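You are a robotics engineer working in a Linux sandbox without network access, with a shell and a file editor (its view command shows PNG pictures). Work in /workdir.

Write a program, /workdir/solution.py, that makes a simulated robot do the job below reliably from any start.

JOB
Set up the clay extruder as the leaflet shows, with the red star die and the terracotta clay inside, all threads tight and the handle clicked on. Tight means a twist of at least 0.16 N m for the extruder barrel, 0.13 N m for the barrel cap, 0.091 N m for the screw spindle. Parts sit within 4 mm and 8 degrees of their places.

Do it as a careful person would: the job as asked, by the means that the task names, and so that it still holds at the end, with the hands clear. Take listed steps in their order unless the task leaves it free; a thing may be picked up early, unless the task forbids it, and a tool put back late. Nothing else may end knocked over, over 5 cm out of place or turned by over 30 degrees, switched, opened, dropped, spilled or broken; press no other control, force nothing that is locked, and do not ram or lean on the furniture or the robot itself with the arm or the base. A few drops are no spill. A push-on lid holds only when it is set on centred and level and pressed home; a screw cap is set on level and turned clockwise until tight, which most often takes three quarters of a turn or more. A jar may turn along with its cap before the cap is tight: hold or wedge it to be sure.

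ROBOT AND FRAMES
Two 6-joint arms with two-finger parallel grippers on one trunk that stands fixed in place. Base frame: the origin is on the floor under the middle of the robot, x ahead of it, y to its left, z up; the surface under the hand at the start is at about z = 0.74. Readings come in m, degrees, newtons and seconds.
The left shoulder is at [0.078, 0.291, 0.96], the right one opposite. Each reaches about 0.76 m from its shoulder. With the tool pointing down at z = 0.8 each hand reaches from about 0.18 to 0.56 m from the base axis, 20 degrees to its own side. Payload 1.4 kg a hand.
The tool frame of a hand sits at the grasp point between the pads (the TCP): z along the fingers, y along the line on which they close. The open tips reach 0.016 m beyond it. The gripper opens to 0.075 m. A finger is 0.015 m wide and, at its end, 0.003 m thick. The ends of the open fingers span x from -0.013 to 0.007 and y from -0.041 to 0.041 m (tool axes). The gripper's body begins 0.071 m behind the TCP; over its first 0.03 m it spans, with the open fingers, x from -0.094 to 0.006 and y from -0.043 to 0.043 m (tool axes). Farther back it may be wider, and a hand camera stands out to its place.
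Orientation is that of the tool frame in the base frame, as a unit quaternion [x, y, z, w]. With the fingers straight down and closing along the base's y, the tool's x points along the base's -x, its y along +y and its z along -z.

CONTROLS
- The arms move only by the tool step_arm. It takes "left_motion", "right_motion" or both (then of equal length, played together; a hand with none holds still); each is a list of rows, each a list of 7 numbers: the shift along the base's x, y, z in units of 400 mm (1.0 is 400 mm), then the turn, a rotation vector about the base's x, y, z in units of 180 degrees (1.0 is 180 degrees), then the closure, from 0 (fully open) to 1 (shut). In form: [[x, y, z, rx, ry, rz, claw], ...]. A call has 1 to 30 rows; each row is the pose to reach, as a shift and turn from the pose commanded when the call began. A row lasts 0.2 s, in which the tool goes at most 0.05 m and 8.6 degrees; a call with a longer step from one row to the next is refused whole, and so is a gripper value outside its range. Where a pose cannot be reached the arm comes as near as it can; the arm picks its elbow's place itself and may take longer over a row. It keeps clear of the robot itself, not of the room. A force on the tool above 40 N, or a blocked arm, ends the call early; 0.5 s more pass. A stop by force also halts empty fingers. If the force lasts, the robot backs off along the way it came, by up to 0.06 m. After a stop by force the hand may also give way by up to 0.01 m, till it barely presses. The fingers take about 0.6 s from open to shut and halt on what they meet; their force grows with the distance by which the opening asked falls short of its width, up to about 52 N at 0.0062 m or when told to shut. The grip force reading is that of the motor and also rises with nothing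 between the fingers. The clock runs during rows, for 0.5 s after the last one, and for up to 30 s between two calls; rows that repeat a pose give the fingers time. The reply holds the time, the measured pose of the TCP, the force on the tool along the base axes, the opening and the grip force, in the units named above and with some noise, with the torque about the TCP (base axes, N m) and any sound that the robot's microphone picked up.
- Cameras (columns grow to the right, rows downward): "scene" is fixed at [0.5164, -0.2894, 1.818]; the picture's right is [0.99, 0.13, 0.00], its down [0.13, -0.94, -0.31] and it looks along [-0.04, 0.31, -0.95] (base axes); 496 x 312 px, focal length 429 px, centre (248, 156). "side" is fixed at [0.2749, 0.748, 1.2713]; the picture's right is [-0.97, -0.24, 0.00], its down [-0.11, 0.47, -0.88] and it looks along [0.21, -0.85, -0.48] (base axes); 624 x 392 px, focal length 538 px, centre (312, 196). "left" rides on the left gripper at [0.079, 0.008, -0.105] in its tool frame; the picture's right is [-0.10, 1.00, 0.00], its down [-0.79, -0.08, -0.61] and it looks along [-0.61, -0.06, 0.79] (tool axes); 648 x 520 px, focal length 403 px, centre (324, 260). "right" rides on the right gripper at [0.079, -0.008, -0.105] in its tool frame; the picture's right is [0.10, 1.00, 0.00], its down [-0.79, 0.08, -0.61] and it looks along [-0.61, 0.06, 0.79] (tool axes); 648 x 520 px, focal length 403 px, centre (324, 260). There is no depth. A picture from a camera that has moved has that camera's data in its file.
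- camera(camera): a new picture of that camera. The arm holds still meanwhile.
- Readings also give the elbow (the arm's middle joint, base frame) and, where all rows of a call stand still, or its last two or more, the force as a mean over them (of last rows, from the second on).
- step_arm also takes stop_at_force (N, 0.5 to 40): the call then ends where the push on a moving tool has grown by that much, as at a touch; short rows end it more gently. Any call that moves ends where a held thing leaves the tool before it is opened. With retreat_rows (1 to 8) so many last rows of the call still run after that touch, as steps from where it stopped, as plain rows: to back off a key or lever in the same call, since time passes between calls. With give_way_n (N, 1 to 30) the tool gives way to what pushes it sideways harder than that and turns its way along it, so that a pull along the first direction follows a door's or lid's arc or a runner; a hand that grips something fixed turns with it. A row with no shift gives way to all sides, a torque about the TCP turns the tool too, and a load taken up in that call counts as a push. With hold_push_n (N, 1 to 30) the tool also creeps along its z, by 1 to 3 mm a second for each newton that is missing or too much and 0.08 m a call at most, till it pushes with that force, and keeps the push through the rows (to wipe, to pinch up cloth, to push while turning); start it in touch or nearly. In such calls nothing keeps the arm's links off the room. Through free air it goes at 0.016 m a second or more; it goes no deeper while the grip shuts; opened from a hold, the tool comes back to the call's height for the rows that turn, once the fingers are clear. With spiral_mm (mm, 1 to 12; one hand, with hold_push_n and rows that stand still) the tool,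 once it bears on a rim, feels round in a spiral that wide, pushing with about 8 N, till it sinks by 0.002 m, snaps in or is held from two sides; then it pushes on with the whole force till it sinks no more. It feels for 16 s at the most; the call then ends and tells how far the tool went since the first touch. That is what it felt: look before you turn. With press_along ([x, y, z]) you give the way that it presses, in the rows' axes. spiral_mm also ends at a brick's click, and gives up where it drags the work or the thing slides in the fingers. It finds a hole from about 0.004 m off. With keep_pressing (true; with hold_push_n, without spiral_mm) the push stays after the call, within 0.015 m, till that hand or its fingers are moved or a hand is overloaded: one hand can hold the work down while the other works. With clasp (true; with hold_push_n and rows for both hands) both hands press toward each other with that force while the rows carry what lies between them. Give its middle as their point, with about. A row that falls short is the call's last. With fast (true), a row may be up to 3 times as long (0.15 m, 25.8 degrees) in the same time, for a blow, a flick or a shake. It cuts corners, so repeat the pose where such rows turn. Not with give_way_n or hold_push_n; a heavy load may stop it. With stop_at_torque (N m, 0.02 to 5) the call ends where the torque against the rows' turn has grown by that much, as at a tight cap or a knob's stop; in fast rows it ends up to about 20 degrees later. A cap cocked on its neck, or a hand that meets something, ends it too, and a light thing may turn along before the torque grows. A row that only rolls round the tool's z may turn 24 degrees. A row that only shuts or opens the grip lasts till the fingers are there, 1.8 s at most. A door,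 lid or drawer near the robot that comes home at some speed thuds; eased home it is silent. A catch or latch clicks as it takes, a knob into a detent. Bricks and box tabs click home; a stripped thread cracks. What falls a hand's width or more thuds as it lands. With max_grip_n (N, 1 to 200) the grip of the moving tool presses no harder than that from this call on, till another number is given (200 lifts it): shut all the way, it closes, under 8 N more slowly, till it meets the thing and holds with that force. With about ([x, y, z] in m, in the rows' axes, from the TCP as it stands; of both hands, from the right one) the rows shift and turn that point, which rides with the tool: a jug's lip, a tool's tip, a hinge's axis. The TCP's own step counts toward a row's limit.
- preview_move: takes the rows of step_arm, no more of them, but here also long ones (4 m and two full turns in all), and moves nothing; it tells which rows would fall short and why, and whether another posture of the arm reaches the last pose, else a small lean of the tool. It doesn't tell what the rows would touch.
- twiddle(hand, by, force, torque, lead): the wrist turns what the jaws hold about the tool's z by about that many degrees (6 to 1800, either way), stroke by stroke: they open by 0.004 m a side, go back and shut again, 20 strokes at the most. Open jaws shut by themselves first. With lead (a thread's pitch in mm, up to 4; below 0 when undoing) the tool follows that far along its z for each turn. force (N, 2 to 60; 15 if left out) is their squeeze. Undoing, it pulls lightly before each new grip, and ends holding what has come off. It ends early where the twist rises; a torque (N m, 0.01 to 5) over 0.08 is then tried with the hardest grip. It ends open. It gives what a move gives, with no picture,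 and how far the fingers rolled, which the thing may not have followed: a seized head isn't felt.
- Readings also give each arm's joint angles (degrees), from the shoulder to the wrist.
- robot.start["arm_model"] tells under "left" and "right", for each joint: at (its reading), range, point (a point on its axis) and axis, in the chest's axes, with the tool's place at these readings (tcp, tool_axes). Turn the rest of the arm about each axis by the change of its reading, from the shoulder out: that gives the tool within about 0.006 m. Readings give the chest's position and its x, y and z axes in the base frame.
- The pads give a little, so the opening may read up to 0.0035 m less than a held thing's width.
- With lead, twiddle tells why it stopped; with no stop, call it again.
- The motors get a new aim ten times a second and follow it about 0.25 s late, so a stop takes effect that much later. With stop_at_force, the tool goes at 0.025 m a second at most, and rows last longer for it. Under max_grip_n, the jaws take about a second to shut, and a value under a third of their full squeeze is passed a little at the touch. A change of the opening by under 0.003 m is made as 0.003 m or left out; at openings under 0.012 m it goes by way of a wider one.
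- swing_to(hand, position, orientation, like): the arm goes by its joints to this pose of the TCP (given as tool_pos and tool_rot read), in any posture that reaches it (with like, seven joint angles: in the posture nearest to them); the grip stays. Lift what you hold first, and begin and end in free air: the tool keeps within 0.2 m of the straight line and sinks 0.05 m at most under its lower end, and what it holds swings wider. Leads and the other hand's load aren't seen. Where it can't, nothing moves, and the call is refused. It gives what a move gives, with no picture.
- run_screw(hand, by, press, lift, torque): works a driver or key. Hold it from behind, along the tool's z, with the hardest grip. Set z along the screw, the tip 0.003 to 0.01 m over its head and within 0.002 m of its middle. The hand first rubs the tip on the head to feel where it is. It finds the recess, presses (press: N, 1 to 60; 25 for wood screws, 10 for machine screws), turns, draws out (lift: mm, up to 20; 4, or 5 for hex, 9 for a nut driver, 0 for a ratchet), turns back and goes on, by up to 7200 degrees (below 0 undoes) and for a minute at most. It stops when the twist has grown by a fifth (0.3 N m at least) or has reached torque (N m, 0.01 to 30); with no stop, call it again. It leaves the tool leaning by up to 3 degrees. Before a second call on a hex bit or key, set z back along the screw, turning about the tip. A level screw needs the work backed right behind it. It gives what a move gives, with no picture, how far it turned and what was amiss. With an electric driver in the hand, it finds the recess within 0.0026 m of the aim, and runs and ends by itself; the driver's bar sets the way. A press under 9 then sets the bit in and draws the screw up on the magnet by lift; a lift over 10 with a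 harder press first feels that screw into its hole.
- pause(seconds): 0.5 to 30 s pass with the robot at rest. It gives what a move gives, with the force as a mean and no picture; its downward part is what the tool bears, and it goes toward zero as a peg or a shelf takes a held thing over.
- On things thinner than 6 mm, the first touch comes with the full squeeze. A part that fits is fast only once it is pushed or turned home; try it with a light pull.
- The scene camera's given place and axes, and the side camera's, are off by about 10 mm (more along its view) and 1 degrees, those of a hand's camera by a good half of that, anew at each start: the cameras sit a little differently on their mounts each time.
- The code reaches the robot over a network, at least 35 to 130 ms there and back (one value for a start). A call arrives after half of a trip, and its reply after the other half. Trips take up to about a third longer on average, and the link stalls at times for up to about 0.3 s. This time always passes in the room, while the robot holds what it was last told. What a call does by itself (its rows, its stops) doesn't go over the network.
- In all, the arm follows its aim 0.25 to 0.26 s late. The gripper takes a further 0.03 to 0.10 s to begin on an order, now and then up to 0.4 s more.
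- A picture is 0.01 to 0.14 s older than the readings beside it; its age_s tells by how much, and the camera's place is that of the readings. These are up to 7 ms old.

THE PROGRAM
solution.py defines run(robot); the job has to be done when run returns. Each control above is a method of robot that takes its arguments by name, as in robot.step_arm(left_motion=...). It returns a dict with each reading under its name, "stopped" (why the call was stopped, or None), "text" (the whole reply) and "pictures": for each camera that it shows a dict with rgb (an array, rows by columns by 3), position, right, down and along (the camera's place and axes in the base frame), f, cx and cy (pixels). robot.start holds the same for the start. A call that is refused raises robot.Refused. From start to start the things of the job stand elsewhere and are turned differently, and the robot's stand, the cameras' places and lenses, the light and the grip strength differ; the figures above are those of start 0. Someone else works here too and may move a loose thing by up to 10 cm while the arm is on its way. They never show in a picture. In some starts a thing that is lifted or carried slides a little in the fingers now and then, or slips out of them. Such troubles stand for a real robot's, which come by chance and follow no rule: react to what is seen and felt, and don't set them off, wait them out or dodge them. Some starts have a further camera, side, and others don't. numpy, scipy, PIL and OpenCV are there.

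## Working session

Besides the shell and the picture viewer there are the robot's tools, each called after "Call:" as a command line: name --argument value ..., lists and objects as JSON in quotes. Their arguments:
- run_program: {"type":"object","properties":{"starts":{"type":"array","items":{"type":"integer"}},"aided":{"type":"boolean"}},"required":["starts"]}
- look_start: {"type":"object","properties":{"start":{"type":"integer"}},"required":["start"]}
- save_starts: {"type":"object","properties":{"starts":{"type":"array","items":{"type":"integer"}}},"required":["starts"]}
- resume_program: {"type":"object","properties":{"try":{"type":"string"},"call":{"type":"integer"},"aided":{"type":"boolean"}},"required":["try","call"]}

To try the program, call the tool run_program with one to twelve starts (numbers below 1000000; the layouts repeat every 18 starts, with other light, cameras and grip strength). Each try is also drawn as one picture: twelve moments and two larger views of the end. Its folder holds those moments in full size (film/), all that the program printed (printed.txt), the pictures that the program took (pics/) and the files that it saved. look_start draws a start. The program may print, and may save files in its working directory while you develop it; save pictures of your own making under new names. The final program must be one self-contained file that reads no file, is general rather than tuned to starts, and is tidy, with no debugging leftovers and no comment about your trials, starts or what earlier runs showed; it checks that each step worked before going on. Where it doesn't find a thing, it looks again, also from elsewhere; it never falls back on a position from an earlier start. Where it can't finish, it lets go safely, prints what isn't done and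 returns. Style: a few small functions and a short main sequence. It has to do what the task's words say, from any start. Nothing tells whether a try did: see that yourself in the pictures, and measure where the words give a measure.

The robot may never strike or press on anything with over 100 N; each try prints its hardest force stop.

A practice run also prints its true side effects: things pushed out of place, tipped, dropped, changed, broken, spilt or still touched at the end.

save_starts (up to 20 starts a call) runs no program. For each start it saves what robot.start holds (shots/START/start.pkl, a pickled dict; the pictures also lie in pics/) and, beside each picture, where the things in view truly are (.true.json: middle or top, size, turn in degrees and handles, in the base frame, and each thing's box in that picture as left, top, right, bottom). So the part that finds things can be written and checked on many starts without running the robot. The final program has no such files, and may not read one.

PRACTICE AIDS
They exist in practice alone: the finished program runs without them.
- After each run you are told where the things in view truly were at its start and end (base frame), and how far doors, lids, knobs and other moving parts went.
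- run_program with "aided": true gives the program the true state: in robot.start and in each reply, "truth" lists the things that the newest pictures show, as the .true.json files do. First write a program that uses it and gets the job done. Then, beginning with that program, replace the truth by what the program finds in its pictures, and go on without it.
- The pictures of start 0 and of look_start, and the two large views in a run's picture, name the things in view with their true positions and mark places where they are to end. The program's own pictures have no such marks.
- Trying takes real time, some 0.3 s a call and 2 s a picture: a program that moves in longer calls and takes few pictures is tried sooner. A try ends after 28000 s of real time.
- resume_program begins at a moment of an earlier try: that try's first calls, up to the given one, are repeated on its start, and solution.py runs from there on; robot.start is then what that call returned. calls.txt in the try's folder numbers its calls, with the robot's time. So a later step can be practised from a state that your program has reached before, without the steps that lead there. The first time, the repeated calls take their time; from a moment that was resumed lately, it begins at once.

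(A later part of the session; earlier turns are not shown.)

```bash
cd /workdir; cat src/a_geom.py src/b_arm.py
```

```text
"""Sets up the clay extruder: die, barrel, clay, piston, cap, spindle and handle.

Lengths are in mm and angles in degrees; a pose is a 4 x 4 matrix in the base frame.
The left arm assembles. The right arm fetches far parts and watches from the side.
"""
import collections
import itertools
import math

import cv2
import numpy as np
from numpy.linalg import inv, norm
from scipy.spatial import ConvexHull, cKDTree
from scipy.spatial.transform import Rotation

TABLE = 740.0


class Setback(Exception):
    """A step did not work."""


# ---------------------------------------------------------------- poses and shapes

def frame(x=0.0, y=0.0, z=0.0, rx=0.0, ry=0.0, rz=0.0):
    """The pose with this shift and this rotation vector."""
    pose = np.eye(4)
    pose[:3, :3] = cv2.Rodrigues(np.radians([rx, ry, rz]))[0]
    pose[:3, 3] = x, y, z
    return pose


def apply(pose, points):
    return np.asarray(points) @ pose[:3, :3].T + pose[:3, 3]


def change(start, end):
    """The shift and the rotation vector, in base axes, from one pose to another."""
    turn = Rotation.from_matrix(end[:3, :3] @ start[:3, :3].T).as_rotvec(degrees=True)
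    return np.r_[end[:3, 3] - start[:3, 3], turn]


def changed(pose, step):
    moved = frame(0, 0, 0, *step[3:]) @ pose
    moved[:3, 3] = pose[:3, 3] + step[:3]
    return moved


def raised(pose, height):
    return frame(z=height) @ pose


def line(start, end, pace=30.0):
    """Poses along the straight way to end, at most pace mm or pace / 5 degrees apart."""
    step = change(start, end)
    count = math.ceil(max(norm(step[:3]), 5 * norm(step[3:]), 1e-6) / pace)
    return [changed(start, step * (i + 1) / count) for i in range(count)]


def pointing(yaw, pitch):
    """A tool that points down, pitched forward and then turned about the vertical."""
    return frame(rz=yaw) @ frame(ry=180 - pitch)


def heading(pose):
    """The yaw of a tool pose."""
    return math.degrees(math.atan2(-pose[0, 1], pose[1, 1]))


class Solid:
    """A convex body."""

    def __init__(self, points):
        hull = ConvexHull(np.array(points, float))
        self.corners = hull.points[hull.vertices]
        self.planes = np.unique(hull.equations.round(4), axis=0)

    def hides(self, eye, points, grow):
        """Whether the solid, grown a little, stands between the eye and each point."""
        along = (points - eye) @ self.planes[:, :3].T
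        reach = grow - self.planes[:, :3] @ eye - self.planes[:, 3]
        cuts = reach / np.where(abs(along) < 1e-9, 1e-9, along)
        enter = np.where(along < 0, cuts, 0).max(1)
        leave = np.where(along >= 0, cuts, 9).min(1)
        return (enter < leave) & (enter < 1 - 2 / norm(points - eye, axis=1))


def disc(radius, low, high, bevel=0.5, sides=48):
    rings = [(radius - bevel, low), (radius, low + bevel), (radius, high - bevel), (radius - bevel, high)]
    angles = np.arange(sides) * 2 * np.pi / sides
    return Solid([(r * math.cos(a), r * math.sin(a), z) for r, z in rings for a in angles])


def box(low, high, bevel=0.5):
    middle, half = np.add(high, low) / 2, np.subtract(high, low) / 2
    return Solid([middle + (half - bevel * (1 - axis)) * side
                  for side in itertools.product((-1, 1), repeat=3) for axis in np.eye(3)])


class Body:
    """Solids at a pose; tint is the range of their colour, if they have but one."""

    def __init__(self, solids, pose=None, tint=None):
        self.solids, self.pose, self.tint = list(solids), pose, tint

    @property
    def middle(self):
        corners = np.vstack([solid.corners for solid in self.solids])
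        return apply(self.pose, (corners.min(0) + corners.max(0)) / 2)

    def contour(self, view, spacing):
        """Points that the view sees on the solids' borders, each with the border's direction."""
        eye, found = apply(inv(self.pose), view.pose[:3, 3]), []
        for solid in self.solids:
            pixels = view.pixels(solid.corners, self.pose)
            ring = cv2.convexHull(pixels.astype(np.float32), returnPoints=False)[:, 0]
            marks = along_line(solid.corners[[*ring, ring[0]]], view, self.pose, spacing)
            for other in self.solids:
                if other is not solid:
                    marks = marks[~other.hides(eye, marks[:, :3], 0.4)]
            found.append(marks)
        return np.vstack(found)


class Fingers(Body):
    """The two fingers of a gripper, with the border that its own camera sees."""

    BORDER = [(-36.2, 1.25, -20), (-5.8, 0, 14.8), (6.8, 0, 14.8), (6.8, 2.8, 14.8), (6.8, 5.1, 2), (6.8, 6.1, -4),
              (6.8, 7.6, -12), (6.8, 13, -25)]

    def __init__(self, pose, gap):
        tip = [(x, y, z) for z, back, thick in ((15, -6, 3), (-4, -24, 7)) for x in (6, back) for y in (0, thick)]
        shank = tip[4:] + [(x, y, z) for z in (-55, -75) for x in (6, -75) for y in (0, 32)]
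        self.sides = [np.array([1, side, 1]) for side in (1, -1)]
        self.aside = np.array([0, gap / 2, 0])
        super().__init__([Solid((piece + self.aside) * side) for piece in (tip, shank) for side in self.sides], pose)

    def contour(self, view, spacing):
        return np.vstack([along_line(((self.BORDER + self.aside) * side)[::side[1]], view, self.pose, spacing)
                          for side in self.sides])


def along_line(corners, view, pose, spacing):
    """Rows of (point, normal in the picture), spacing pixels apart along a polyline."""
    sides = np.diff(view.pixels(corners, pose), axis=0)
    lengths = norm(sides, axis=1)
    marks = np.arange(spacing / 2, min(lengths.sum(), 4000), spacing)
    k = np.searchsorted(lengths.cumsum(), marks)
    left = ((lengths.cumsum()[k] - marks) / lengths[k])[:, None]
    return np.c_[corners[k] * left + corners[k + 1] * (1 - left), sides[k, ::-1] * [1, -1] / lengths[k, None]]


# ---------------------------------------------------------------- arms

JOINT_LOW = np.array([-148, -88, 2, -88, 2, -118.0])
JOINT_HIGH = np.array([173, 118, 175, 88, 178, 118.0])
FRICTION = np.array([0.55, 1.3, 0.95, 0.9, 0.9, 0.9])      # by which a moving link trails its aim
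SAG = np.array([0, -0.1, -0.25, 0, 0, 0])
STIFFNESS = np.array([1.4, 1.4, 1.4, 0.7, 0.175, 0.175])    # N m for each degree
UPPER_ARM, FOREARM, WRIST, HAND = 264.0, (245.0, 60.0), 74.0, (44.0, 0.0, 166.3)
OPEN = 75.0


def links(sign, q, errors=np.zeros((6, 3))):
    """The poses of an arm's six links and of its tool; sign is 1 for the left arm, -1 for the right."""
    places = errors + [(60, 300 * sign, 960), (20, 0, 0), (0, 0, UPPER_ARM), (FOREARM[0], 0, FOREARM[1]),
                       (WRIST, 0, 0), (0, 0, 0)]
    turns = [(0, 0, -sign * q[0]), (0, q[1], 0), (0, q[2] - 90, 0), (0, q[3], 0),
             (0, 0, sign * (q[4] - 90)), (-sign * q[5], 0, 0)]
    steps = [frame(*place, *turn) for place, turn in zip(places, turns)] + [frame(HAND[2], 0, -HAND[0], ry=90)]
    return list(itertools.accumulate(steps, np.matmul))


def angles(sign, pose):
    """The joint angles for a tool pose. Out of reach, the elbow comes out stretched."""
    x, y, z = apply(pose, np.negative(HAND)) - (60, 300 * sign, 960)
    azimuth = math.degrees(math.atan2(y, x))
    tool = frame(rz=-azimuth)[:3, :3] @ pose[:3, :3]
    pitch = (math.degrees(math.atan2(-tool[2, 2], tool[0, 2])) + 90) % 360 - 90
    side = math.degrees(math.asin(max(-1, min(1, tool[1, 2]))))
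    out = math.hypot(x, y) - 20 - WRIST * math.cos(math.radians(pitch))
    up = z + WRIST * math.sin(math.radians(pitch))
    lower = math.hypot(*FOREARM)
    span = min(max(math.hypot(out, up), 50), UPPER_ARM + lower - 0.01)
    lean = math.acos((UPPER_ARM**2 + span**2 - lower**2) / (2 * UPPER_ARM * span))
    bend = math.acos((UPPER_ARM**2 + lower**2 - span**2) / (2 * UPPER_ARM * lower))
    shoulder = math.degrees(math.atan2(out, up) - lean)
    elbow = 180 - math.degrees(bend - math.atan2(FOREARM[1], FOREARM[0]))
    rest = (frame(ry=pitch) @ frame(rz=side) @ frame(ry=90))[:3, :3].T @ tool
    roll = math.degrees(math.atan2(rest[1, 0], rest[0, 0]))
    return np.array([-sign * azimuth, shoulder, elbow, pitch + 90 - shoulder - elbow, 90 + sign * side, -sign * roll])


def camera_pose(picture):
    u, _, vt = np.linalg.svd(np.transpose([picture["right"], picture["down"], picture["along"]]))
    pose = frame(*np.multiply(picture["position"], 1000))
    pose[:3, :3] = u @ vt
    return pose


class Arm:
    """An arm that moves in true coordinates: its calibration and its friction are allowed for."""

    def __init__(self, robot, side):
        self.robot, self.side, self.sign = robot, side, 1 if side == "left" else -1
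        self.zero, self.errors, self.calibrated, self.stopped = np.zeros(6), np.zeros((6, 3)), False, False
        self.snaps, self.green = 0, np.float32([0.3, 0.2, 4.4])
        self.take(robot.start)
        self.aim, self.load, self.claw = self.joints.copy(), np.zeros(6), 0.0
        self.leads = np.array([SAG + FRICTION, SAG - FRICTION])
        self.drawn_mount = inv(links(self.sign, self.joints)[-1]) @ camera_pose(robot.start["pictures"][side])
        self.mount = self.drawn_mount
        self.home = self.joints_for(frame(270, 400 * self.sign, 980) @ pointing(10 * self.sign, 0))

    def take(self, reply):
        read = frame(*np.multiply(reply[self.side + "_tool_pos"], 1000))
        read[:3, :3] = Rotation.from_quat(reply[self.side + "_tool_rot"]).as_matrix()
        self.joints, self.gap, self.reply = angles(self.sign, read), 1000 * reply[self.side + "_finger_gap"], reply
        self.snaps += "snap" in reply["text"]

    def tool_at(self, joints):
        return links(self.sign, joints + self.zero, self.errors)[-1]

    @property
    def pose(self):
        return self.tool_at(self.joints)

    def joints_for(self, pose):
        q = angles(self.sign, pose)
        for _ in range(2):
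            q = angles(self.sign, pose @ inv(links(self.sign, q, self.errors)[-1]) @ links(self.sign, q)[-1])
        return q - self.zero

    def off_trunk(self, pose):
        """How far the hand's camera stays from the robot's own body."""
        x, y, _ = apply(pose, self.mount[:3, 3])
        return math.hypot(x - 60, max(abs(y) - 300, 0)) - 105

    def slack(self, pose):
        """By about how many degrees a tool pose stays off the joints' ends, a stretched elbow and the trunk."""
        q = angles(self.sign, pose) - self.zero
        q = self.joints_for(pose) if 15 < q[2] + self.zero[2] < 60 else q
        return min(*q - JOINT_LOW, *JOINT_HIGH - q, 0.3 * (q[2] + min(self.zero[2], 0) - 19), self.off_trunk(pose) / 3)

    def send(self, aims, claws, **options):
        """Plays one row for each set of aimed joint angles."""
        start = links(self.sign, self.aim)[-1]
        rows = [[*(change(start, links(self.sign, q)[-1]) / [400, 400, 400, 180, 180, 180]).tolist(), claw]
                for q, claw in zip(aims, claws)]
        reply = self.robot.step_arm(**{self.side + "_motion": rows}, **options)
        self.aim = np.array(aims[-1])
        return reply

    def spaced(self, aims):
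        """The aims, with as many between them as the longest step of a row calls for."""
        rows = []
        for a, b in zip([self.aim, *aims], aims):
            count, excess = 1, 2
            while excess > 1:
                poses = [links(self.sign, q)[-1] for q in np.linspace(a, b, count + 1)]
                excess = max(max(norm(step[:3]) / 48, norm(step[3:]) / 8.4) for step in map(change, poses, poses[1:]))
                count = math.ceil(count * max(excess, 1))
            rows += list(np.linspace(a, b, count + 1)[1:])
        return rows

    def follow(self, way, rest=1, free=True, gap=None, push=0.0, **options):
        """Takes the links through these joint angles, aiming ahead by friction; False if stopped.

        With gap the fingers go there first. With push the tool bears straight down with that force.
        After a move in free air the aim is eased, and the friction is learned from what was missed.
        """
        if way and self.stopped:
            self.rest_here()
        aims, last, run, claw = [], self.joints, np.zeros(6), self.claw
        lead = self.aim - self.load - last
        if gap is not None:
            aims = [last + self.leads.mean(0)] * 2 if self.load.any() else []
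            self.claw, self.load = float(1 - gap / OPEN), np.zeros(6)
        waiting = len(self.spaced(aims))
        aims += [aims[-1] if aims else self.aim] * (gap is not None)
        if push and not self.load.any():
            aims += [last + lead + share * push * self.give(last) for share in (0.5, 1)]
        for q in way:
            step = q - last
            run = np.where((step * run >= 0) | (abs(step) < 0.1), run + step, step)
            wanted = np.select([run > 0.05, run < -0.05], self.leads, lead)
            self.load = push * self.give(q) if push else np.zeros(6)
            if abs(wanted - lead).max() > 0.5:
                aims.append(last + wanted + self.load)
            aims.append(q + wanted + self.load)
            last, lead = q, wanted
        aims = self.spaced(aims + aims[-1:] * (rest + free) + [last + self.leads.mean(0)] * free)
        claws = [claw] * waiting + [self.claw] * (len(aims) - waiting)
        for i in range(0, len(aims), 30):
            reply = self.send(aims[i:i + 30], claws[i:i + 30], **options)
            self.take(reply)
            if self.hindrance():
                LOG(self.side, 'STOPPED', self.hindrance())
                self.aim, self.load, self.stopped = self.joints, np.zeros(6), True
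                return False
        missed = last - self.joints
        LOG(self.side, 'missed', missed, 'run', np.clip(run, -9, 9).round(1))
        if free and abs(missed).max() < 2.5:
            self.leads += np.clip(0.5 * missed, -0.4, 0.4) * [run > 0.05, run < -0.05]
        return True

    def hindrance(self):
        """What the last reply tells of a stop, a pose out of reach or an arm that touched something."""
        notes = [note for note in self.reply["text"].split("\n") if "out of reach" in note or "leant on" in note]
        return self.reply["stopped"] or "; ".join(notes)

    def rest_here(self):
        """Makes the present pose the commanded one; after a stop the command is not known."""
        self.aim, self.stopped = self.joints, False
        self.take(self.robot.swing_to(hand=self.side, position=self.reply[self.side + "_tool_pos"],
                                      orientation=self.reply[self.side + "_tool_rot"],
                                      like=self.reply[self.side + "_joint angles"]))

    def straight(self, *poses, pace=30.0):
        return [self.joints_for(pose) for a, b in zip((self.pose,) + poses, poses) for pose in line(a, b, pace)]

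    def play(self, way, **options):
        if not self.follow(way, **options):
            raise Setback(self.hindrance())

    def move(self, *poses, pace=30.0, **options):
        self.play(self.straight(*poses, pace=pace), **options)

    def slopes(self, point, q=None):
        """How a degree at each joint shifts and turns the tool's point; one column for each joint."""
        q = self.joints if q is None else q
        here = self.tool_at(q) @ frame(*point)
        return np.transpose([change(here, self.tool_at(q + step) @ frame(*point)) for step in np.eye(6)])

    def give(self, q):
        """By how far each joint is aimed past its place for each newton of downward push."""
        return -self.slopes((0, 0, 8), q)[2] * np.degrees(0.001) / STIFFNESS

    def settle(self, pose, point=(0, 0, 0), within=1.0, hover=0.0, tries=5):
        """Brings the tool's point to where the pose puts it, moving only joints that are worth their scatter.

        With hover it stays that much higher, where the shoulder alone can lower it to the place.
        """
        for _ in range(tries):
            slopes, weights = self.slopes(point), np.diag([1, 1, 0.3 if hover else 0.6, 0.5, 0.5, 0.3])
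            sink = slopes[:, 1] / slopes[2, 1]
            weights[:2, 2] = -sink[:2] * bool(hover)
            miss = weights @ (change(self.pose @ frame(*point), pose @ frame(*point)) + hover * sink)
            LOG('settle', miss, round(norm(miss), 2))
            if norm(miss[:3]) < within and norm(miss[3:]) < 1:
                break
            options = []
            for used in list(itertools.product((0, 1), repeat=6))[1:]:
                moving = weights @ slopes * used
                step = np.linalg.solve(moving.T @ moving + 0.01 * np.eye(6), moving.T @ miss)
                step /= max(1, abs(step).max() / 4)
                options.append((norm(miss - moving @ step) ** 2 + norm(0.2 * moving) ** 2, step))
            self.play([self.joints + min(options, key=lambda option: option[0])[1]])

    def sink(self, depth, point=(0, 0, 0), **options):
        """Lowers the tool's point by the shoulder alone, which keeps it from swaying."""
        step = np.eye(6)[1] * -depth / self.slopes(point)[2, 1]
        return self.follow(list(np.linspace(self.joints, self.joints + step, 2 + int(abs(depth) / 3))[1:]), **options)

    def back_off(self, distance, lift):
        """Draws the hand back along its fingers and lifts it, as far as the arm reaches."""
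        poses = [self.pose @ frame(z=-0.6 * distance), raised(self.pose @ frame(z=-distance), lift)]
        self.follow(self.straight(*[pose for pose in poses if self.slack(pose) > -1]))

    def grip(self, gap, force=200):
        """Opens to gap; 0 shuts the fingers with that force."""
        self.follow([], free=False, gap=gap, max_grip_n=force)

    def look(self):
        return View(self.robot.camera(camera=self.side)["pictures"][self.side], self)

    def eye_on(self, target, yaw, pitch, distance, aside=14.0):
        """The tool pose from which the camera sees target at that distance, clear of the fingertips."""
        pose = pointing(yaw, pitch)
        seen = apply(self.mount @ frame(rx=aside), (0, 0, distance))
        return frame(*(np.array(target) - apply(pose, seen))) @ pose

    def bearing(self, point):
        return math.degrees(math.atan2(point[1] - 300 * self.sign, point[0] - 60))
```

```bash
cd /workdir; cat src/c_view.py src/d_cal.py src/e_parts.py
```

```text
# ---------------------------------------------------------------- pictures and outline fitting

class View:
    """A picture, its camera's pose, and its colours as measured against the table's green."""

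    def __init__(self, picture, arm):
        self.focus, self.centre = picture["f"], np.array([picture["cx"], picture["cy"]]) - 0.5
        self.arm, self.joints = arm, angles(arm.sign, camera_pose(picture) @ inv(arm.drawn_mount))
        self.own_fingers = Fingers(None, arm.gap)
        self.screens = [self.own_fingers]
        self.locate()
        rgb = cv2.GaussianBlur(picture["rgb"].astype(np.float32), (0, 0), 0.7)
        self.rgb = picture["rgb"]
        self.size = np.array(rgb.shape[1::-1])
        red, green, blue = np.log(rgb + 12).transpose(2, 0, 1)
        cool, warm, light = green - red, green - blue, (red + green + blue) / 3
        table = (cool > 0.12) & (cool < 0.45) & (warm > 0.05) & (warm < 0.45)
        if table.mean() > 0.15:
            arm.green = np.float32([np.median(c[table]) for c in (cool, warm, light)])
        self.colours = [c - green for c, green in zip((cool, warm, light), arm.green)]
        self.off_green = np.clip(np.hypot(*self.colours[:2]) / 0.2, 0, 1)
        self.shades = rgb @ np.float32([[1 / 3, -2, 0], [1 / 3, 2, 2], [1 / 3, 0, -2]])

    def locate(self):
        """Places a hand camera by its arm's present calibration."""
        self.own_fingers.pose = self.arm.tool_at(self.joints)
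        self.pose = self.own_fingers.pose @ self.arm.mount

    def pixels(self, points, pose=np.eye(4)):
        seen = apply(inv(self.pose) @ pose, points)
        return seen[..., :2] / np.maximum(seen[..., 2:], 1) * self.focus + self.centre

    def shows(self, pixels, border=4):
        return ((pixels > border) & (pixels < self.size - 1 - border)).all(-1)

    def likeness(self, tint):
        """How well each pixel suits a tint: the ranges of coolness, warmth and lightness."""
        if tint is None:
            return self.off_green
        beyond = sum(np.maximum(np.maximum(low - c, c - high), 0) for c, (low, high) in zip(self.colours, tint))
        return self.off_green * np.clip(1 - beyond / 0.15, 0, 1)

    def clear_of(self, bodies, margin):
        """1 at the pixels that lie that many pixels or more from these bodies and from the gripper, else 0."""
        mask = np.ones(self.size[::-1], np.float32)
        mask[int(0.85 * self.size[1]):] = 0
        for body in [self.own_fingers, *bodies]:
            for solid in body.solids:
                hull = cv2.convexHull(self.pixels(solid.corners, body.pose).clip(-5000, 5000).astype(np.int32))
                cv2.polylines(cv2.fillConvexPoly(mask, hull, 0), [hull], True, 0, 2 * margin)
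        return mask

    def outline(self, body, spacing=3.0):
        """The points of the body that lie on its visible outline, and their normals in the picture."""
        marks = body.contour(self, spacing)
        marks = marks[self.shows(self.pixels(marks[:, :3], body.pose))]
        for screen in self.screens:
            if screen is not body:
                eye = apply(inv(screen.pose), self.pose[:3, 3])
                for solid in screen.solids:
                    marks = marks[~solid.hides(eye, apply(inv(screen.pose) @ body.pose, marks[:, :3]), 1.2)]
        return marks[:, :3], marks[:, 3:]

    def thinned_outline(self, body, spacing=3.0):
        """The outline with its long straight stretches thinned out, lest they outweigh the ends."""
        points, normals = self.outline(body, spacing)
        alike = (normals @ normals.T > 0.99).sum(1)
        kept = np.diff(np.floor(np.cumsum(np.minimum(8 / alike, 1))), prepend=0) > 0
        return points[kept], normals[kept]

    def edges(self, body, reach):
        """For points of the outline the nearest edge across it: (points, normals, pixels, weights)."""
        points, normals = self.thinned_outline(body)
        pixels = self.pixels(points, body.pose)
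        if not len(points):
            return points, normals, pixels, np.zeros(0)
        steps = np.arange(-2 * reach - 1, 2 * reach + 1.01, 0.5)
        across = pixels[:, None] + steps[:, None] * normals[:, None]
        along = (normals[:, ::-1] * [1, -1])[:, None]
        profile = sum(sample(self.shades, across + k * along) for k in (-1, 0, 1)) / 3
        slope = norm(profile[:, 2:] - profile[:, :-2], axis=2) / (profile[..., 0].mean(1, keepdims=True) + 50)
        peaks = (slope[:, 1:-1] >= slope[:, :-2]) & (slope[:, 1:-1] > slope[:, 2:])
        inside, outside = (sample(self.off_green, across[:, 2:-2] + k * normals[:, None]) for k in (-2, 3))
        merit = np.minimum(slope[:, 1:-1], 0.08) * peaks * np.exp(-0.5 * (steps[2:-2] / reach) ** 2)
        merit *= 0.15 + np.maximum(inside - outside, 0)
        best = merit.argmax(1)
        before, top, after = (slope[np.arange(len(best)), best + k] for k in range(3))
        offsets = steps[best + 2] + 0.25 * (before - after) / np.minimum(before - 2 * top + after, -1e-6) * merit.any(1)
        return points, normals, pixels + offsets[:, None] * normals, np.clip((top - 0.015) / 0.05, 0, 1) * merit.any(1)

    def misses(self, body, edges):
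        points, normals, pixels, _ = edges
        return ((self.pixels(points, body.pose) - pixels) * normals).sum(1)

    def slide(self, body, poses, reach):
        """Of these poses and the picture shifts, takes what lays the body best on its colour: (merit, shift)."""
        band = max(3, 5 * self.focus / norm(poses[0][:3, 3] - self.pose[:3, 3])) if body.tint else 3
        inner = cv2.GaussianBlur(self.likeness(body.tint), (0, 0), band / 2.2)
        outer = (inner + cv2.GaussianBlur(self.off_green, (0, 0), band / 2.2)) / 2
        shifts = np.mgrid[-reach:reach:band / 1.5, -reach:reach:band / 1.5].reshape(2, -1).T
        best = (0.0, np.zeros(2), poses[0])
        for body.pose in poses:
            points, normals = self.outline(body, 1.6 * band)
            eye = apply(inv(body.pose), self.pose[:3, 3])
            rim = ~np.any([solid.hides(eye, 2 * points - eye, -0.5) for solid in body.solids], 0) | (not body.tint)
            if rim.sum() > 5:
                pixels, normals = self.pixels(points[rim], body.pose) + shifts[:, None], normals[rim]
                merit = (sample(inner, pixels - band * normals) - sample(outer, pixels + band * normals)).mean(1)
                if merit.max() > best[0]:
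                    best = (merit.max(), shifts[merit.argmax()], body.pose)
        body.pose = best[2]
        return best[:2]

    def turn_onto(self, body, reach):
        """Turns the camera so that the body's outline lies on the border of the green; gives the merit."""
        merit, shift = self.slide(body, [body.pose], reach)
        self.pose = self.pose @ frame(0, 0, 0, *np.degrees([shift[1], -shift[0], 0]) / self.focus)
        return merit

    def shift_onto(self, body, poses, reach):
        """Puts the body at the best of these poses, shifted by up to reach mm to where it shows; gives the merit."""
        merit, shift = self.slide(body, poses, reach * self.focus / norm(poses[0][:3, 3] - self.pose[:3, 3]))
        ray = self.pose[:3, :3] @ np.r_[(self.pixels(body.middle) + shift - self.centre) / self.focus, 1]
        way = body.middle - self.pose[:3, 3]
        body.pose = frame(*ray * way[2] / ray[2] - way) @ body.pose
        return merit

    def lay_onto(self, body, poses, reach, blur=4):
        """Puts the body at the pose, shifted along the table by up to reach mm, whose outline runs best along edges."""
        dx, dy = (cv2.Sobel(self.shades, -1, *order) / (self.shades[..., :1] + 50) for order in ((1, 0), (0, 1)))
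        grain = np.dstack([(dx * dx - dy * dy).sum(2), (2 * dx * dy).sum(2)])
        grain = cv2.GaussianBlur(grain / ((dx * dx + dy * dy).sum(2, keepdims=True) + 0.1), (0, 0), blur)
        step = 1.2 * blur * norm(poses[0][:3, 3] - self.pose[:3, 3]) / self.focus
        shifts = np.mgrid[-reach:reach:step, -reach:reach:step, :1].reshape(3, -1).T
        fits = []
        for body.pose in poses:
            points, normals = self.thinned_outline(body, 6)
            pixels = self.pixels(apply(body.pose, points) + shifts[:, None])
            doubled = np.c_[normals[:, 0] ** 2 - normals[:, 1] ** 2, 2 * normals.prod(1)]
            merit = ((sample(grain, pixels) * doubled).sum(2) * self.shows(pixels)).sum(1) / max(len(points), 15)
            fits.append((merit.max(), frame(*shifts[merit.argmax()]) @ body.pose))
        body.pose = max(fits, key=lambda fit: fit[0])[1]


def best_views(views, body, count):
    """The nearest and steepest of the views in which nothing hides the body."""
    def worth(view):
        way = body.middle - view.pose[:3, 3]
        return (len(view.outline(body)[0]) / max(len(body.contour(view, 3)), 1)) ** 4 * -way[2] / norm(way) ** 2
    return [view for view in sorted(views, key=worth, reverse=True)[:count] if worth(view) > 3e-4]


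def sample(image, pixels):
    return cv2.remap(image, pixels.astype(np.float32), None, cv2.INTER_LINEAR, borderMode=cv2.BORDER_REPLICATE)


def solve(misses, x, spread, scale, rounds=2):
    """Robust least squares for x, which is expected to be 0 give or take spread."""
    for _ in range(rounds):
        now = misses(x)
        slopes = np.array([(misses(x + step * 1e-3) - now) * 1e3 for step in np.diag(spread)])
        weighted = slopes / (1 + (now / scale) ** 2)
        x = x - spread * np.linalg.solve(weighted @ slopes.T + np.eye(len(x)), weighted @ now + x / spread)
    return x


def track(pairs, arrange, spread, start=None, reaches=(5, 3, 2, 1.5, 1)):
    """Finds the x for which arrange(x) lays each (view, body) on its edges; gives the shares that fit."""
    spread = np.maximum(spread, 1e-4)
    x = np.zeros(len(spread)) if start is None else np.array(start, float)
    for reach in reaches:
        arrange(x)
        edges = [view.edges(body, reach) for view, body in pairs]

        def misses(x):
            arrange(x)
            return np.concatenate([view.misses(body, e) * e[3] for (view, body), e in zip(pairs, edges)])
        x = solve(misses, x, spread, reach / 2)
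    arrange(x)
    return [((abs(view.misses(body, e)) < 1) & (e[3] > 0.2)).sum() / max(len(e[3]), 15)
            for (view, body), e in zip(pairs, edges)]


def nudging(*items):
    """An arrange function that shifts and turns each (thing, pivot pose) by six numbers of x."""
    before = [inv(pivot) @ thing.pose for thing, pivot in items]

    def arrange(x):
        for (thing, pivot), local, step in zip(items, before, np.reshape(x, (-1, 6))):
            thing.pose = pivot @ frame(*step) @ local
    return arrange


def best_fit(view, body, guesses, pivot, spread, least):
    """Tracks the body from the first pose and, unless that fits well, from the others; gives the share that fits.

    The others count only where their share is above least.
    """
    fits = []
    for body.pose in guesses:
        share = track([(view, body)], nudging((body, pivot)), spread, reaches=(8, 5, 3, 2, 1.5, 1))[0]
        fits.append(((share - 0.15) * (share > least) if fits else share, share, body.pose))
        if share > 0.8:
            break
    _, share, body.pose = max(fits, key=lambda fit: fit[0])
    LOG('  fit', getattr(body, 'name', 'tower'), [round(float(fit[1]), 2) for fit in fits], change(guesses[0], body.pose).round(1))
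    return share


# ---------------------------------------------------------------- calibration

STAND = [box((-50, -65, 1.6), (55, 65, 15.7), 0.7), box((-28.1, -32.1, 45.6), (30, 32.1, 51.9)),
         disc(16.75, 51.9, 65.9, 0.7), box((-18, 26, 15.7), (27, 32, 45.6)), box((-18, -32, 15.7), (27, -26, 45.6))]


def fit_mount(view):
    """Finds how the hand camera sits on its gripper from the outline of the open fingers."""
    arm = view.arm

    def arrange(x):
        arm.mount = arm.drawn_mount @ frame(*x)
        view.locate()
    guesses = []
    for depth in range(-21, 22, 3):
        arrange([0, 0, depth])
        merit, shift = view.slide(view.own_fingers, [view.own_fingers.pose], 54)
        guesses.append((merit, [*(-shift / view.focus * (135 - depth)), depth, 0, 0, 0]))
    return track([(view, view.own_fingers)], arrange, [5, 5, 6, 0.3, 0.3, 0.4], max(guesses)[1])[0] > 0.75


def fit_camera(view, stand, reach):
    """Corrects the view's pose by the outline of the stand; gives the share of the outline that fits."""
    start, results = view.pose, []
    for depth, turn in itertools.product((0, -12, 12), (0, -4, 4)):
        view.pose = stand.pose @ frame(rz=turn) @ inv(stand.pose) @ start @ frame(z=depth)
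        results.append((view.turn_onto(stand, reach), view.pose))
    view.pose = max(results, key=lambda result: result[0])[1]
    return track([(view, stand)], nudging((view, stand.pose)), [8, 8, 8, 2, 2, 2], reaches=(6, 4, 3, 2, 1.5, 1, 1))[0]


def spread_out(candidates, count):
    """That many of the joint postures, as unlike each other as can be, in an order with short ways."""
    chosen = candidates[:1]
    while len(chosen) < min(count, len(candidates)):
        chosen.append(max(candidates, key=lambda q: min(norm(q - other) for other in chosen)))
    order = [chosen.pop(0)]
    while chosen:
        order.append(chosen.pop(int(np.argmin([norm(q - order[-1]) for q in chosen]))))
    return order


def views_round(arm, target):
    """Pictures of the target from several sides."""
    postures = []
    for distance in (300, 240, 380, 450, 520):
        poses = [arm.eye_on(target, arm.bearing(target) + yaw, pitch, distance)
                 for yaw in (0, -25, 25, -50, 50) for pitch in (10, -8, 25, 38)]
        if distance < 400 or len(postures) < 10:
            postures += [arm.joints_for(pose) for pose in poses if pose[2, 3] > TABLE + 135 and arm.slack(pose) > 8]
    for q in spread_out(postures, 9):
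        arm.play([q])
        yield arm.look()


def calibrate(arm, stand, views, stand_spread):
    """Fits the arm's zeros, link errors and camera mount, and the stand's place, to pictures of the stand."""
    mount, place, sights = arm.mount, stand.pose, []
    spread = np.r_[[0.6] * 3, [2.5] * 3, 12, 8, 4, [2] * 15, [0.7] * 3, [0.3] * 3, stand_spread]

    def misses(x):
        arm.zero, arm.errors, arm.mount = x[:6], x[6:24].reshape(6, 3), frame(*x[24:30]) @ mount
        stand.pose = place @ frame(x[30], x[31], rz=x[32])
        return np.ravel([change(stand.pose, arm.tool_at(q) @ arm.mount @ sight) / np.repeat([0.6, 0.14], 3)
                         for q, sight in sights])
    x, error = np.zeros(len(spread)), 0
    for view in itertools.chain(best_views(views, stand, 2), views_round(arm, stand.middle)):
        view.locate()
        share = fit_camera(view, stand, 30 if sights else 80)
        LOG(arm.side, 'stand view', round(share, 2))
        if share > 0.66:
            sights.append((view.joints, inv(view.pose) @ stand.pose))
            x = solve(misses, solve(misses, x, spread, 100, 1), spread, 3, 1)
            error = np.median(abs(misses(x)))
    LOG(arm.side, 'calibrated', len(sights), round(error, 2), arm.zero, stand.pose[:3, 3], round(heading(stand.pose), 1))
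    arm.calibrated = len(sights) > 3 and error < 3
    if not arm.calibrated:
        arm.zero, arm.errors = np.zeros(6), np.zeros((6, 3))
        raise Setback(f"the {arm.side} arm could not be calibrated")


# ---------------------------------------------------------------- parts

# Tints: the ranges of coolness, warmth and lightness, as measured against the table.
RED, TERRACOTTA = ((-3, -0.6), (-0.3, 0.12), (-3, 3)), ((-1.15, -0.65), (0.25, 0.8), (-3, 3))
YELLOW, BLACK = ((-0.7, -0.2), (0.45, 3), (-3, 3)), ((-0.45, -0.1), (-0.35, 0.05), (-3, -0.3))
STEEL, CREAM = ((-0.4, 0), (-0.3, 0.05), (-3, 3)), ((-0.4, -0.15), (-0.2, 0.05), (-0.2, 3))

Hold = collections.namedtuple("Hold", "x z width twist")   # twist: by how much a squeeze there can turn the part
Thread = collections.namedtuple("Thread", "lead pitch hold twist")   # pitch, hold: of the grasp; twist: tight, in N m


class Part(Body):
    """A part. Its frame has the origin in the middle of its lower end, and z upward as it is built in.

    tilts: the ways it can lie on the table. holds: where it can be gripped, the first for building.
    pinch: the point of the tool that goes there. force: of the grip. entry, landing, seat: how high over
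    the table its lower end is when it meets the rim, when it has gone in, and when it is home.
    """

    def __init__(self, name, solids, tint, tilts, holds, pinch, force, heights, thread=None):
        super().__init__(solids, tint=tint)
        self.name, self.holds, self.pinch, self.force, self.thread = name, holds, np.array(pinch, float), force, thread
        self.entry, self.landing, self.seat = heights
        self.travel, self.opening = (self.landing - 5, self.entry + 25), holds[0].width + 22
        corners = np.vstack([solid.corners for solid in solids])
        self.height, self.radius = corners[:, 2].max(), norm(corners[:, :2], axis=1).max()
        self.round = np.ptp(corners[:, 0]) < 1.2 * np.ptp(corners[:, 1])
        self.rests = [self.grounded(frame(ry=tilt) @ frame(z=-self.height / 2)) for tilt in tilts]
        self.points = filling(solids)
        self.state, self.holder, self.held, self.width, self.origin = "loose", None, None, holds[0].width, None
        self.pitch, self.yaw = 0.0, 0.0

    def grounded(self, pose):
        """The pose, raised or lowered so that the part touches the table."""
        return raised(pose, TABLE - min(apply(pose, solid.corners)[:, 2].min() for solid in self.solids))

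    def turned(self, pose, yaw):
        """The pose, turned about the vertical through the part's middle."""
        middle = apply(pose, (0, 0, self.height / 2))
        return frame(*middle, rz=yaw) @ frame(*-middle) @ pose

    def turnings(self, pose, step):
        """The pose turned in all the ways that differ, step degrees apart."""
        half = 180 if self.round else 90
        return [pose] if self.round and abs(pose[2, 2]) > 0.7 else [self.turned(pose, yaw) for yaw in range(-half, half, step)]

    def lyings(self, spot, step):
        """The poses in which it can lie at that spot of the table."""
        return [pose for rest in self.rests for pose in self.turnings(frame(*spot) @ rest, step)]

    def grasp(self, pitch, hold=None):
        """The tool's pose in the part's frame when it grips there."""
        hold = hold or self.holds[0]
        return frame(hold.x, 0, hold.z) @ pointing(0, pitch) @ frame(*-self.pinch)


def filling(solids, step=4.0):
    """Points that fill the solids."""
    found = []
    for solid in solids:
        low, high = solid.corners.min(0), solid.corners.max(0)
        axes = [np.linspace(a + 0.5, b - 0.5, math.ceil((b - a) / step) + 1) for a, b in zip(low, high)]
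        grid = np.stack(np.meshgrid(*axes), -1).reshape(-1, 3)
        found.append(grid[(grid @ solid.planes[:, :3].T + solid.planes[:, 3]).max(1) < 1])
    return np.vstack(found)


def kit():
    """The parts in the leaflet's order."""
    return [
        Part("die", [disc(12.8, 0, 13, 0.6)], RED, [0], [Hold(0, 9.5, 25.6, 0)], (2, 0, 12), 20, (66, 61.7, 61.7)),
        Part("barrel", [disc(21.3, 0, 22.3), disc(15, 22.3, 95, 1.4)], STEEL, [95],
             [Hold(0, z, 30, 35) for z in (56, 78)], (0, 0, 6), 45, (66, 62.5, 56.7), Thread(2, 45, Hold(0, 70, 30, 0), 0.16)),
        Part("clay", [disc(10, 0, 49.5, 1.5)], TERRACOTTA, [0], [Hold(0, 39, 20, 20)], (1, 0, 10), 5, (152, 130, 75)),
        Part("piston", [disc(10.7, 0, 22, 1.2)], YELLOW, [0], [Hold(0, 17.5, 21.4, 0)], (2, 0, 12), 20, (152, 143, 125)),
        Part("cap", [disc(19.4, 0, 22)], BLACK, [0], [Hold(0, 12, 38.8, 0)], (1, 0, 9), 45, (152, 148, 142),
             Thread(2, 45, None, 0.13)),
        Part("spindle", [disc(3.8, 0, 51.5, 1.8), disc(13.2, 51.5, 67, 1), disc(4, 67, 79, 1.8)], STEEL, [90],
             [Hold(0, 59, 26, 20), Hold(0, 33, 7.6, 50), Hold(0, 15, 7.6, 50)], (0, 0, 9), 45, (164, 160.3, 148.4),
             Thread(3, 55, None, 0.091)),
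        Part("handle", [disc(11.5, 0, 12), box((-42, -11, 12), (42, 11, 24), 2.3)], YELLOW, [0],
             [Hold(x, 17, 22, 50) for x in (0, -22)], (1, 0, 10), 45, (227.4, 218, 216)),
    ]
```

```bash
cd /workdir; cat src/f_room.py src/g_plan.py src/h_cell.py src/i_finding.py
```

```text
# ---------------------------------------------------------------- clearance and ways

def finger_balls(gap):
    """Rows of (x, y, z, radius) that cover the fingers, in the tool frame."""
    balls = []
    for z, thick in ((13, 3), (7, 4), (0, 5.5), (-9, 7), (-20, 11), (-35, 19), (-52, 28)):
        radius = thick / 2 + 0.5
        for x in np.linspace(7 - radius, 0.88 * z - 19 + radius, 3 if z > 5 else 5):
            balls += [(x, side * (gap + thick) / 2, z, radius) for side in (1, -1)]
    return np.array(balls)


BODY_BALLS = np.array([(x, y, -84, 15) for x in (-8, -32, -56, -80) for y in (-36, -12, 12, 36)]
                      + [(-44, 0, z, 33) for z in (-115, -140, -170, -200)]
                      + [(x, 0, -115, 9) for x in (0, 15, 30, 45, 60)] + [(82, y, -110, 17) for y in (-8, 8)])


def placed(pose, balls):
    return np.c_[apply(pose, balls[:, :3]), balls[:, 3]]


def hand_balls(pose, gap):
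    return placed(pose, np.vstack([finger_balls(gap), BODY_BALLS]))


def arm_balls(arm, q):
    """Balls along the arm from the shoulder to the wrist, and over the motor that stands out there."""
    poses = links(arm.sign, q + arm.zero, arm.errors)
    joints = [pose[:3, 3] for pose in poses[1:5]] + [apply(poses[3], (WRIST, 0, 55))]
    return np.vstack([np.c_[np.linspace(a, b, 8), [45] * 8] for a, b in zip(joints, joints[1:])])


class Room:
    """What stands in the way, as points."""

    def __init__(self, clouds):
        self.tree = cKDTree(np.vstack(clouds))

    def clearance(self, balls, enough=40.0):
        gaps = self.tree.query(balls[:, :3], distance_upper_bound=enough + balls[:, 3].max())[0] - balls[:, 3]
        return min(gaps.min(), enough)


def travel(arm, goal, room, load=None, gap=None):
    """Takes the tool, and the part it holds, to the goal by the shortest way that keeps clear."""
    cargo = np.zeros((0, 4)) if load is None else np.c_[apply(load.held, load.points[::5]), [3] * len(load.points[::5])]
    carried = np.vstack([finger_balls(gap or arm.gap), BODY_BALLS, cargo])

    def clearance(q):
        pose = arm.tool_at(q)
        balls = np.vstack([placed(pose, carried), arm_balls(arm, q)])
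        return min(room.clearance(balls), (balls[:, 2] - balls[:, 3]).min() - TABLE, 2 * arm.off_trunk(pose) + 20)

    def detours(pose):
        back = frame(rz=arm.bearing(pose[:3, 3]))[:3, 0]
        stops = [frame(*(-pull * back + (0, 0, lift))) @ pose
                 for lift, pull in ((50, 0), (50, 70), (110, 30), (100, 130), (180, 90))]
        return [()] + [(arm.joints_for(stop),) for stop in stops if arm.slack(stop) > 1]
    end = arm.joints_for(goal)
    if arm.slack(goal) < 0:
        raise Setback(f"the {arm.side} arm cannot reach that far")
    routes = [(*out, *middle, *into, end) for out in detours(arm.pose) for into in detours(goal)
              for middle in ((), (arm.home,))]
    routes.sort(key=lambda route: norm(np.diff([arm.joints, *route], axis=0), axis=1).sum() + 5 * len(route))
    wanted = min(25, clearance(arm.joints) - 2, clearance(end) - 2)
    legs = {}

    def leg(a, b):
        key = (*a, *b)
        if key not in legs:
            legs[key] = min(clearance(q) for q in np.linspace(a, b, 3 + int(norm(b - a) / 3)))
        return legs[key]
    best = max(routes, key=lambda route: min(wanted, *(leg(a, b) for a, b in zip((arm.joints,) + route, route)))) \
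        if leg(arm.joints, end) < wanted else (end,)
    arm.play(best, gap=gap)


# ---------------------------------------------------------------- choosing grasps

PITCHES = sorted({*range(-135, 136, 15), *range(25, 56, 5), -130, -55, -50, -40, 130, 140})
RISE = 45.0   # a part is approached from this far above

Grasp = collections.namedtuple("Grasp", "mark pitch hold gap pose")   # pose: of the part, once it is squeezed
NO_GRASP = Grasp(0, 0, None, 0, None)


def rating(arm, pose, gap, room):
    """How good a tool pose at the table is: above 0 it can be used, and 1 is ample."""
    marks = [(arm.slack(pose) - 1) / 10]
    if min(marks) > 0:
        balls = hand_balls(pose, gap)
        low = balls[:, 2] - balls[:, 3] - TABLE
        marks += [(low.min() - 2) * 5, (low[-len(BODY_BALLS):].min() - 4) / 12]
    if min(marks) > 0:
        marks += [(min(room.clearance(balls + (0, 0, up, 0)) for up in (0, 15, 30)) - 2) / 12]
    if min(marks) > 0:
        marks += [(room.clearance(arm_balls(arm, arm.joints_for(pose))) - 5) / 20, (arm.slack(raised(pose, RISE)) - 1) / 10]
    return min(1.0, *marks)


def grips(part):
    """The (pitch, hold) pairs at which the fingers close on nothing but the hold."""
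    own = Room([part.points])
    return [(pitch, hold) for hold in part.holds for pitch in PITCHES
            if own.clearance(hand_balls(part.grasp(pitch, hold), hold.width + 6)) > 1]


def grasps(arm, part, pose, room, choices, plain=False):
    """The best grasp for each (pitch, hold) of the part at that pose; plain leaves out the slanted ones."""
    free = part.round and abs(pose[2, 2]) > 0.7
    spins = range(0, 360, 30 if plain else 10) if free else (0, 180) if plain or not part.round else range(0, 360, 15)
    own, best = Room([apply(pose, part.points)]), {}
    for (pitch, hold), twist in itertools.product(choices, (0,) if free or plain else (0, -20, 20, -35, 35, -50, 50)):
        gap = min(OPEN, (hold.width + 20 * abs(math.sin(math.radians(twist)))) / math.cos(math.radians(twist)) + 17)
        hand = part.grasp(pitch, hold)
        for spin in spins if abs(twist) <= hold.twist else ():
            spun = pose @ frame(rz=spin)
            if (spun @ hand)[2, 2] > -0.55:
                continue
            middle = apply(spun, (hold.x, 0, hold.z))
            turned = frame(*middle, rz=twist) @ frame(*-middle) @ spun
            tool = turned @ hand
            askew = abs((heading(tool) - arm.bearing(middle) + 180) % 360 - 180)
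            worth = (1 - abs(twist) / 70) * (1 - abs(tool[2, 1])) * (1 - askew / 2000) * (1 if hold is part.holds[0] else 0.7)
            so_far = best.get((pitch, hold), NO_GRASP).mark
            mark = worth > so_far and worth * rating(arm, tool, gap, room)
            if mark > so_far and twist:
                swing = room.clearance(np.c_[apply(turned, part.points[::5]), [2] * len(part.points[::5])])
                mark *= min(1, max(swing / 8, 0.3), own.clearance(hand_balls(tool, gap)) / 5)
            if mark > so_far:
                best[pitch, hold] = Grasp(mark, pitch, hold, gap, turned)
    return best


def turning_range(arm, axis, grasp, heights, span=110):
    """The least and the greatest yaw, at most span apart, at which a grasp reaches these heights on the axis."""
    ahead = round(arm.bearing(axis))
    yaws = [yaw for yaw in range(ahead - 55, ahead + 56, 5)
            if all(arm.slack(frame(*axis + (0, 0, z), rz=yaw) @ grasp) > 5 for z in heights)]
    if not yaws:
        return None
    spare = max(yaws[-1] - yaws[0] - span, 0) / 2
    return yaws[0] + spare, yaws[-1] - spare


def building_grips(cell, part):
    """The (pitch, hold) pairs with which the left hand can build the part in, and how well each suits that."""
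    suits, room = {}, cell.room(without=part)
    for pitch, hold in grips(part):
        hand = part.grasp(pitch, hold)
        yaws = hold is part.holds[0] and 25 <= pitch <= 90 and turning_range(cell.left, cell.axis, hand, part.travel)
        if yaws:
            body = placed(cell.on_axis(part.landing, np.mean(yaws)) @ hand, BODY_BALLS)
            clear = min(room.clearance(body), (body[:, 2] - body[:, 3]).min() - TABLE)
            suits[pitch, hold] = min(1, np.ptp(yaws) / (80 if part.thread else 30), clear / 12) - pitch / 2000
    return {grip: suit for grip, suit in suits.items() if suit > 0}


def building_grasp(cell, part, pose, room, suits, plain=False):
    options = grasps(cell.left, part, pose, room, suits, plain).items()
    return max([grasp._replace(mark=grasp.mark * suits[grip]) for grip, grasp in options], key=lambda grasp: grasp.mark,
               default=NO_GRASP)


def staging(cell, part, room, suits):
    """How to lay the part where the left hand can take it well: (mark, arm, grasp, new pose)."""
    takes = {arm: grasps(arm, part, part.pose, room, grips(part)) for arm in (cell.left, cell.right)}
    spots = [(x, y) for x in range(320, 541, 40) for y in range(-120, 441, 40)]
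    reach = max(part.radius, part.height / 2)
    spare = {spot: room.clearance(np.array([[*spot, TABLE + 10, reach]]), 60) for spot in spots}
    spots.sort(key=lambda spot: norm(np.subtract(spot, (370, part.middle[1] / 2 + 30))) / 6 - spare[spot])
    ideal = max((grasp.mark for take in takes.values() for grasp in take.values()), default=0)
    best = (0, None, None, None)
    for spot in [spot for spot in spots if spare[spot] > 20][:14]:
        for pose in part.lyings(spot, 30) if best[0] < 0.85 * ideal else ():
            then = building_grasp(cell, part, pose, room, suits, True).mark
            for arm, take in takes.items():
                choices = [grip for grip in take if take[grip].mark * then > best[0] / 0.95]
                for grip, put in grasps(arm, part, pose, room, choices, True).items():
                    mark = take[grip].mark * min(put.mark / (1 if put.hold is part.holds[0] else 0.7), then)
                    if mark > best[0]:
                        best = (mark, arm, take[grip], put.pose)
    return best


# ---------------------------------------------------------------- the work cell

class Cell:
    """The arms, the stand with what is built on it, the loose parts and the things to keep clear of."""

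    def __init__(self, robot):
        self.robot, self.left, self.right = robot, Arm(robot, "left"), Arm(robot, "right")
        self.tower, self.parts = Body(STAND), kit()
        self.clutter, self.top = np.zeros((0, 3)), 65.9

    @property
    def axis(self):
        return self.tower.pose[:3, 3]

    def on_axis(self, height, yaw=0.0):
        return frame(*self.axis + (0, 0, height), rz=yaw)

    def other(self, arm):
        return self.right if arm is self.left else self.left

    def room(self, arm=None, without=None):
        """Everything on the table but one part and, if an arm is named, the other arm."""
        clouds = [apply(part.pose, part.points) for part in self.parts if part is not without and part.pose is not None]
        if arm:
            other = self.other(arm)
            balls = np.vstack([hand_balls(other.pose, other.gap), arm_balls(other, other.joints)])
            clouds += [balls[:, :3] + balls[:, 3:] * side for side in np.vstack([np.eye(3), -np.eye(3)])]
        return Room([self.clutter, apply(self.tower.pose, filling(STAND, 6)), *clouds])

    def tower_with(self, part):
        """The tower and the part on it as one body."""
        place = inv(self.tower.pose) @ part.pose
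        return Body(self.tower.solids + [Solid(apply(place, solid.corners)) for solid in part.solids], self.tower.pose)

    def add(self, part):
        """Counts the part as built in."""
        part.pose, part.state = self.on_axis(part.seat, part.yaw), "built"
        self.tower, self.top = self.tower_with(part), max(self.top, part.seat + part.height)


# ---------------------------------------------------------------- finding things on the table

CELL = 4.0
SPOTS = np.stack(np.meshgrid(np.arange(272, 860, CELL), np.arange(-420, 600, CELL), indexing="ij"), -1)
KIT_SPREAD = 480.0   # the parts are sought this far round the stand


def overlook(arm, sides):
    """Pictures of the near and the far part of the table from above these places along y."""
    views = []
    for y, k in itertools.product(sides, range(3)):
        pose = frame(270 + 35 * k, y, 980 + 35 * k) @ pointing(arm.bearing((300, y)) / 2, 14 * k - 3)
        arm.play([arm.joints_for(pose)], gap=OPEN)
        views.append(arm.look())
    return views


def overhead(view, image, height):
    """The image laid onto the level plane at that height over the table; 0 outside the picture."""
    pixels = view.pixels(np.dstack([SPOTS, np.full(SPOTS.shape[:2], TABLE + height)]))
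    return sample(image, pixels) * view.shows(pixels)


def likely_spots(views, tint, known, radius, height):
    """The places on the table where the views show most of that tint in a patch of about that radius."""
    seen, like, covered = np.sum([[overhead(view, image * mask, height) for image in (1, view.likeness(tint), view.off_green)]
                                  for view in views for mask in [view.clear_of(known, 5)]], 0)
    brush = cv2.getStructuringElement(cv2.MORPH_ELLIPSE, (int(3 * radius / CELL) | 1,) * 2)
    broad = cv2.morphologyEx(covered / (seen + 0.2), cv2.MORPH_OPEN, brush)
    patch = cv2.GaussianBlur(np.maximum(like / (seen + 0.2) - broad, 0), (0, 0), 0.6 * radius / CELL)
    peaks = (patch == cv2.dilate(patch, brush)) & (patch > 0.04)
    for body in known[:1]:
        peaks &= norm(SPOTS - body.middle[:2], axis=2) < KIT_SPREAD
    return SPOTS[peaks][np.argsort(-patch[peaks])[:5]]


def find_stand(views):
    """The pose of the stand, as well as uncalibrated views tell it."""
    stand, fits = Body(STAND, tint=CREAM), []
    for spot in likely_spots(views, CREAM, [], 60, 25):
        stand.pose = frame(*spot, TABLE)
        for view in best_views(views, stand, 2):
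            merit = view.shift_onto(stand, [frame(*spot, TABLE, rz=yaw) for yaw in range(-60, 61, 6)], 40)
            fits.append((merit, stand.pose))
    LOG('stand', [(round(m, 2), p[:2, 3].round(), round(heading(p))) for m, p in sorted(fits, key=lambda f: -f[0])[:4]])
    merit, pose = max(fits, key=lambda fit: fit[0], default=(0, None))
    if merit < 0.45:
        raise Setback("the stand is not to be seen")
    return pose


def confirm(view, part, poses, reach, search=View.shift_onto):
    """Fits the part, which lies on the table near one of these poses, to the view; gives how well, up to 1."""
    search(view, part, poses, reach)
    share = track([(view, part)], nudging((part, frame(*part.middle))), [4, 4, 1.6, 0, 0, 6], reaches=(5, 3.5, 2.5, 1.5, 1))[0]
    merit = view.slide(part, [part.pose], 4)[0]
    LOG('confirm', getattr(part, 'name', 'tower'), round(float(merit), 2), round(share, 2), part.middle.round())
    return (merit + share) / 2


def find_part(views, part, known):
    """The pose of a loose part on the table, or None."""
    fits = []
    for spot in likely_spots(views, part.tint, known, max(part.radius, part.height / 4), part.rests[0][2, 3] - TABLE + 8):
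        part.pose = frame(*spot) @ part.rests[0]
        seen = [(confirm(view, part, part.lyings(spot, 12), 10 + part.height / 3), part.pose) for view in best_views(views, part, 3)]
        if seen:
            fits.append((sum(merit for merit, _ in seen) / (len(seen) + 0.3), max(seen, key=lambda fit: fit[0])[1]))
    merit, pose = max(fits, key=lambda fit: fit[0], default=(0, None))
    LOG('find', part.name, [(round(float(m), 2), *p[:2, 3].round().astype(int).tolist()) for m, p in sorted(fits, key=lambda f: -f[0])])
    return pose if merit > 0.34 else None


def find_clutter(views, known):
    """Points that fill whatever else stands on the table; what is broad is taken to be tall."""
    masks = [view.clear_of(known, 8) for view in views]
    greens = [cv2.erode(np.float32(cv2.medianBlur(view.off_green, 5) < 0.6), np.ones((7, 7))) for view in views]
    filled, layers = True, []
    for height in (10, 18, 26, 34, 42):
        seen = sum(overhead(view, mask, height) for view, mask in zip(views, masks))
        through = sum(overhead(view, green, height) for view, green in zip(views, greens))
        filled = filled & (cv2.medianBlur(np.uint8((seen > 1.5) & (through < 0.5)), 3) > 0)
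        layers.append((height, filled))
    broad = cv2.morphologyEx(np.uint8(filled), cv2.MORPH_OPEN, np.ones((17, 17))) > 0
    layers += [(2, layers[0][1])] + [(height, broad) for height in range(60, 300, 25)]
    return np.vstack([np.insert(SPOTS[layer], 2, TABLE + height, 1) for height, layer in layers])


def learn_arm(cell, arm, views):
    """Calibrates the arm on the stand. The left arm comes first and fixes the stand's place."""
    if not any(map(fit_mount, [View(cell.robot.start["pictures"][arm.side], arm), *views])):
        raise Setback(f"the {arm.side} camera does not show the fingers")
    for view in views:
        view.locate()
    first = arm is cell.left
    stand = Body(STAND, find_stand(views) if first else cell.tower.pose, CREAM)
    calibrate(arm, stand, views, [40, 40, 8] if first else [0.01] * 3)
    cell.tower.pose = stand.pose
    for view in views:
        view.locate()


def survey(cell, aside):
    """Finds the stand, the loose parts and the clutter, looking from that far aside of the usual places."""
    views, tower = [], cell.tower
    for arm, sides in ((cell.left, (430, 130)), (cell.right, (-130,))):
        own = overlook(arm, np.add(sides, aside))
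        if not arm.calibrated:
            learn_arm(cell, arm, own)
        arm.play([arm.home])
        views += own
    found = find_stand(views)
    if norm(change(tower.pose, found)) > 15:
        tower.pose = found
        for view in best_views(views, tower, 1):
            confirm(view, tower, [found], 12)
    known = [tower]
    for view in views:
        view.screens.append(tower)
    for part in sorted(cell.parts, key=lambda part: -len(part.points)):
        if part.state in ("loose", "offered"):
            part.pose = find_part(views, part, known)
            part.state = part.state if part.pose is None else "loose"
        if part.state != "loose":
            part.pose = cell.on_axis(part.seat if part.state == "built" else part.landing, part.yaw)
        known += [part] * (part.pose is not None)
    cell.clutter = find_clutter(views, known)
    SAVE(cell, f'survey{REC.n}')
```

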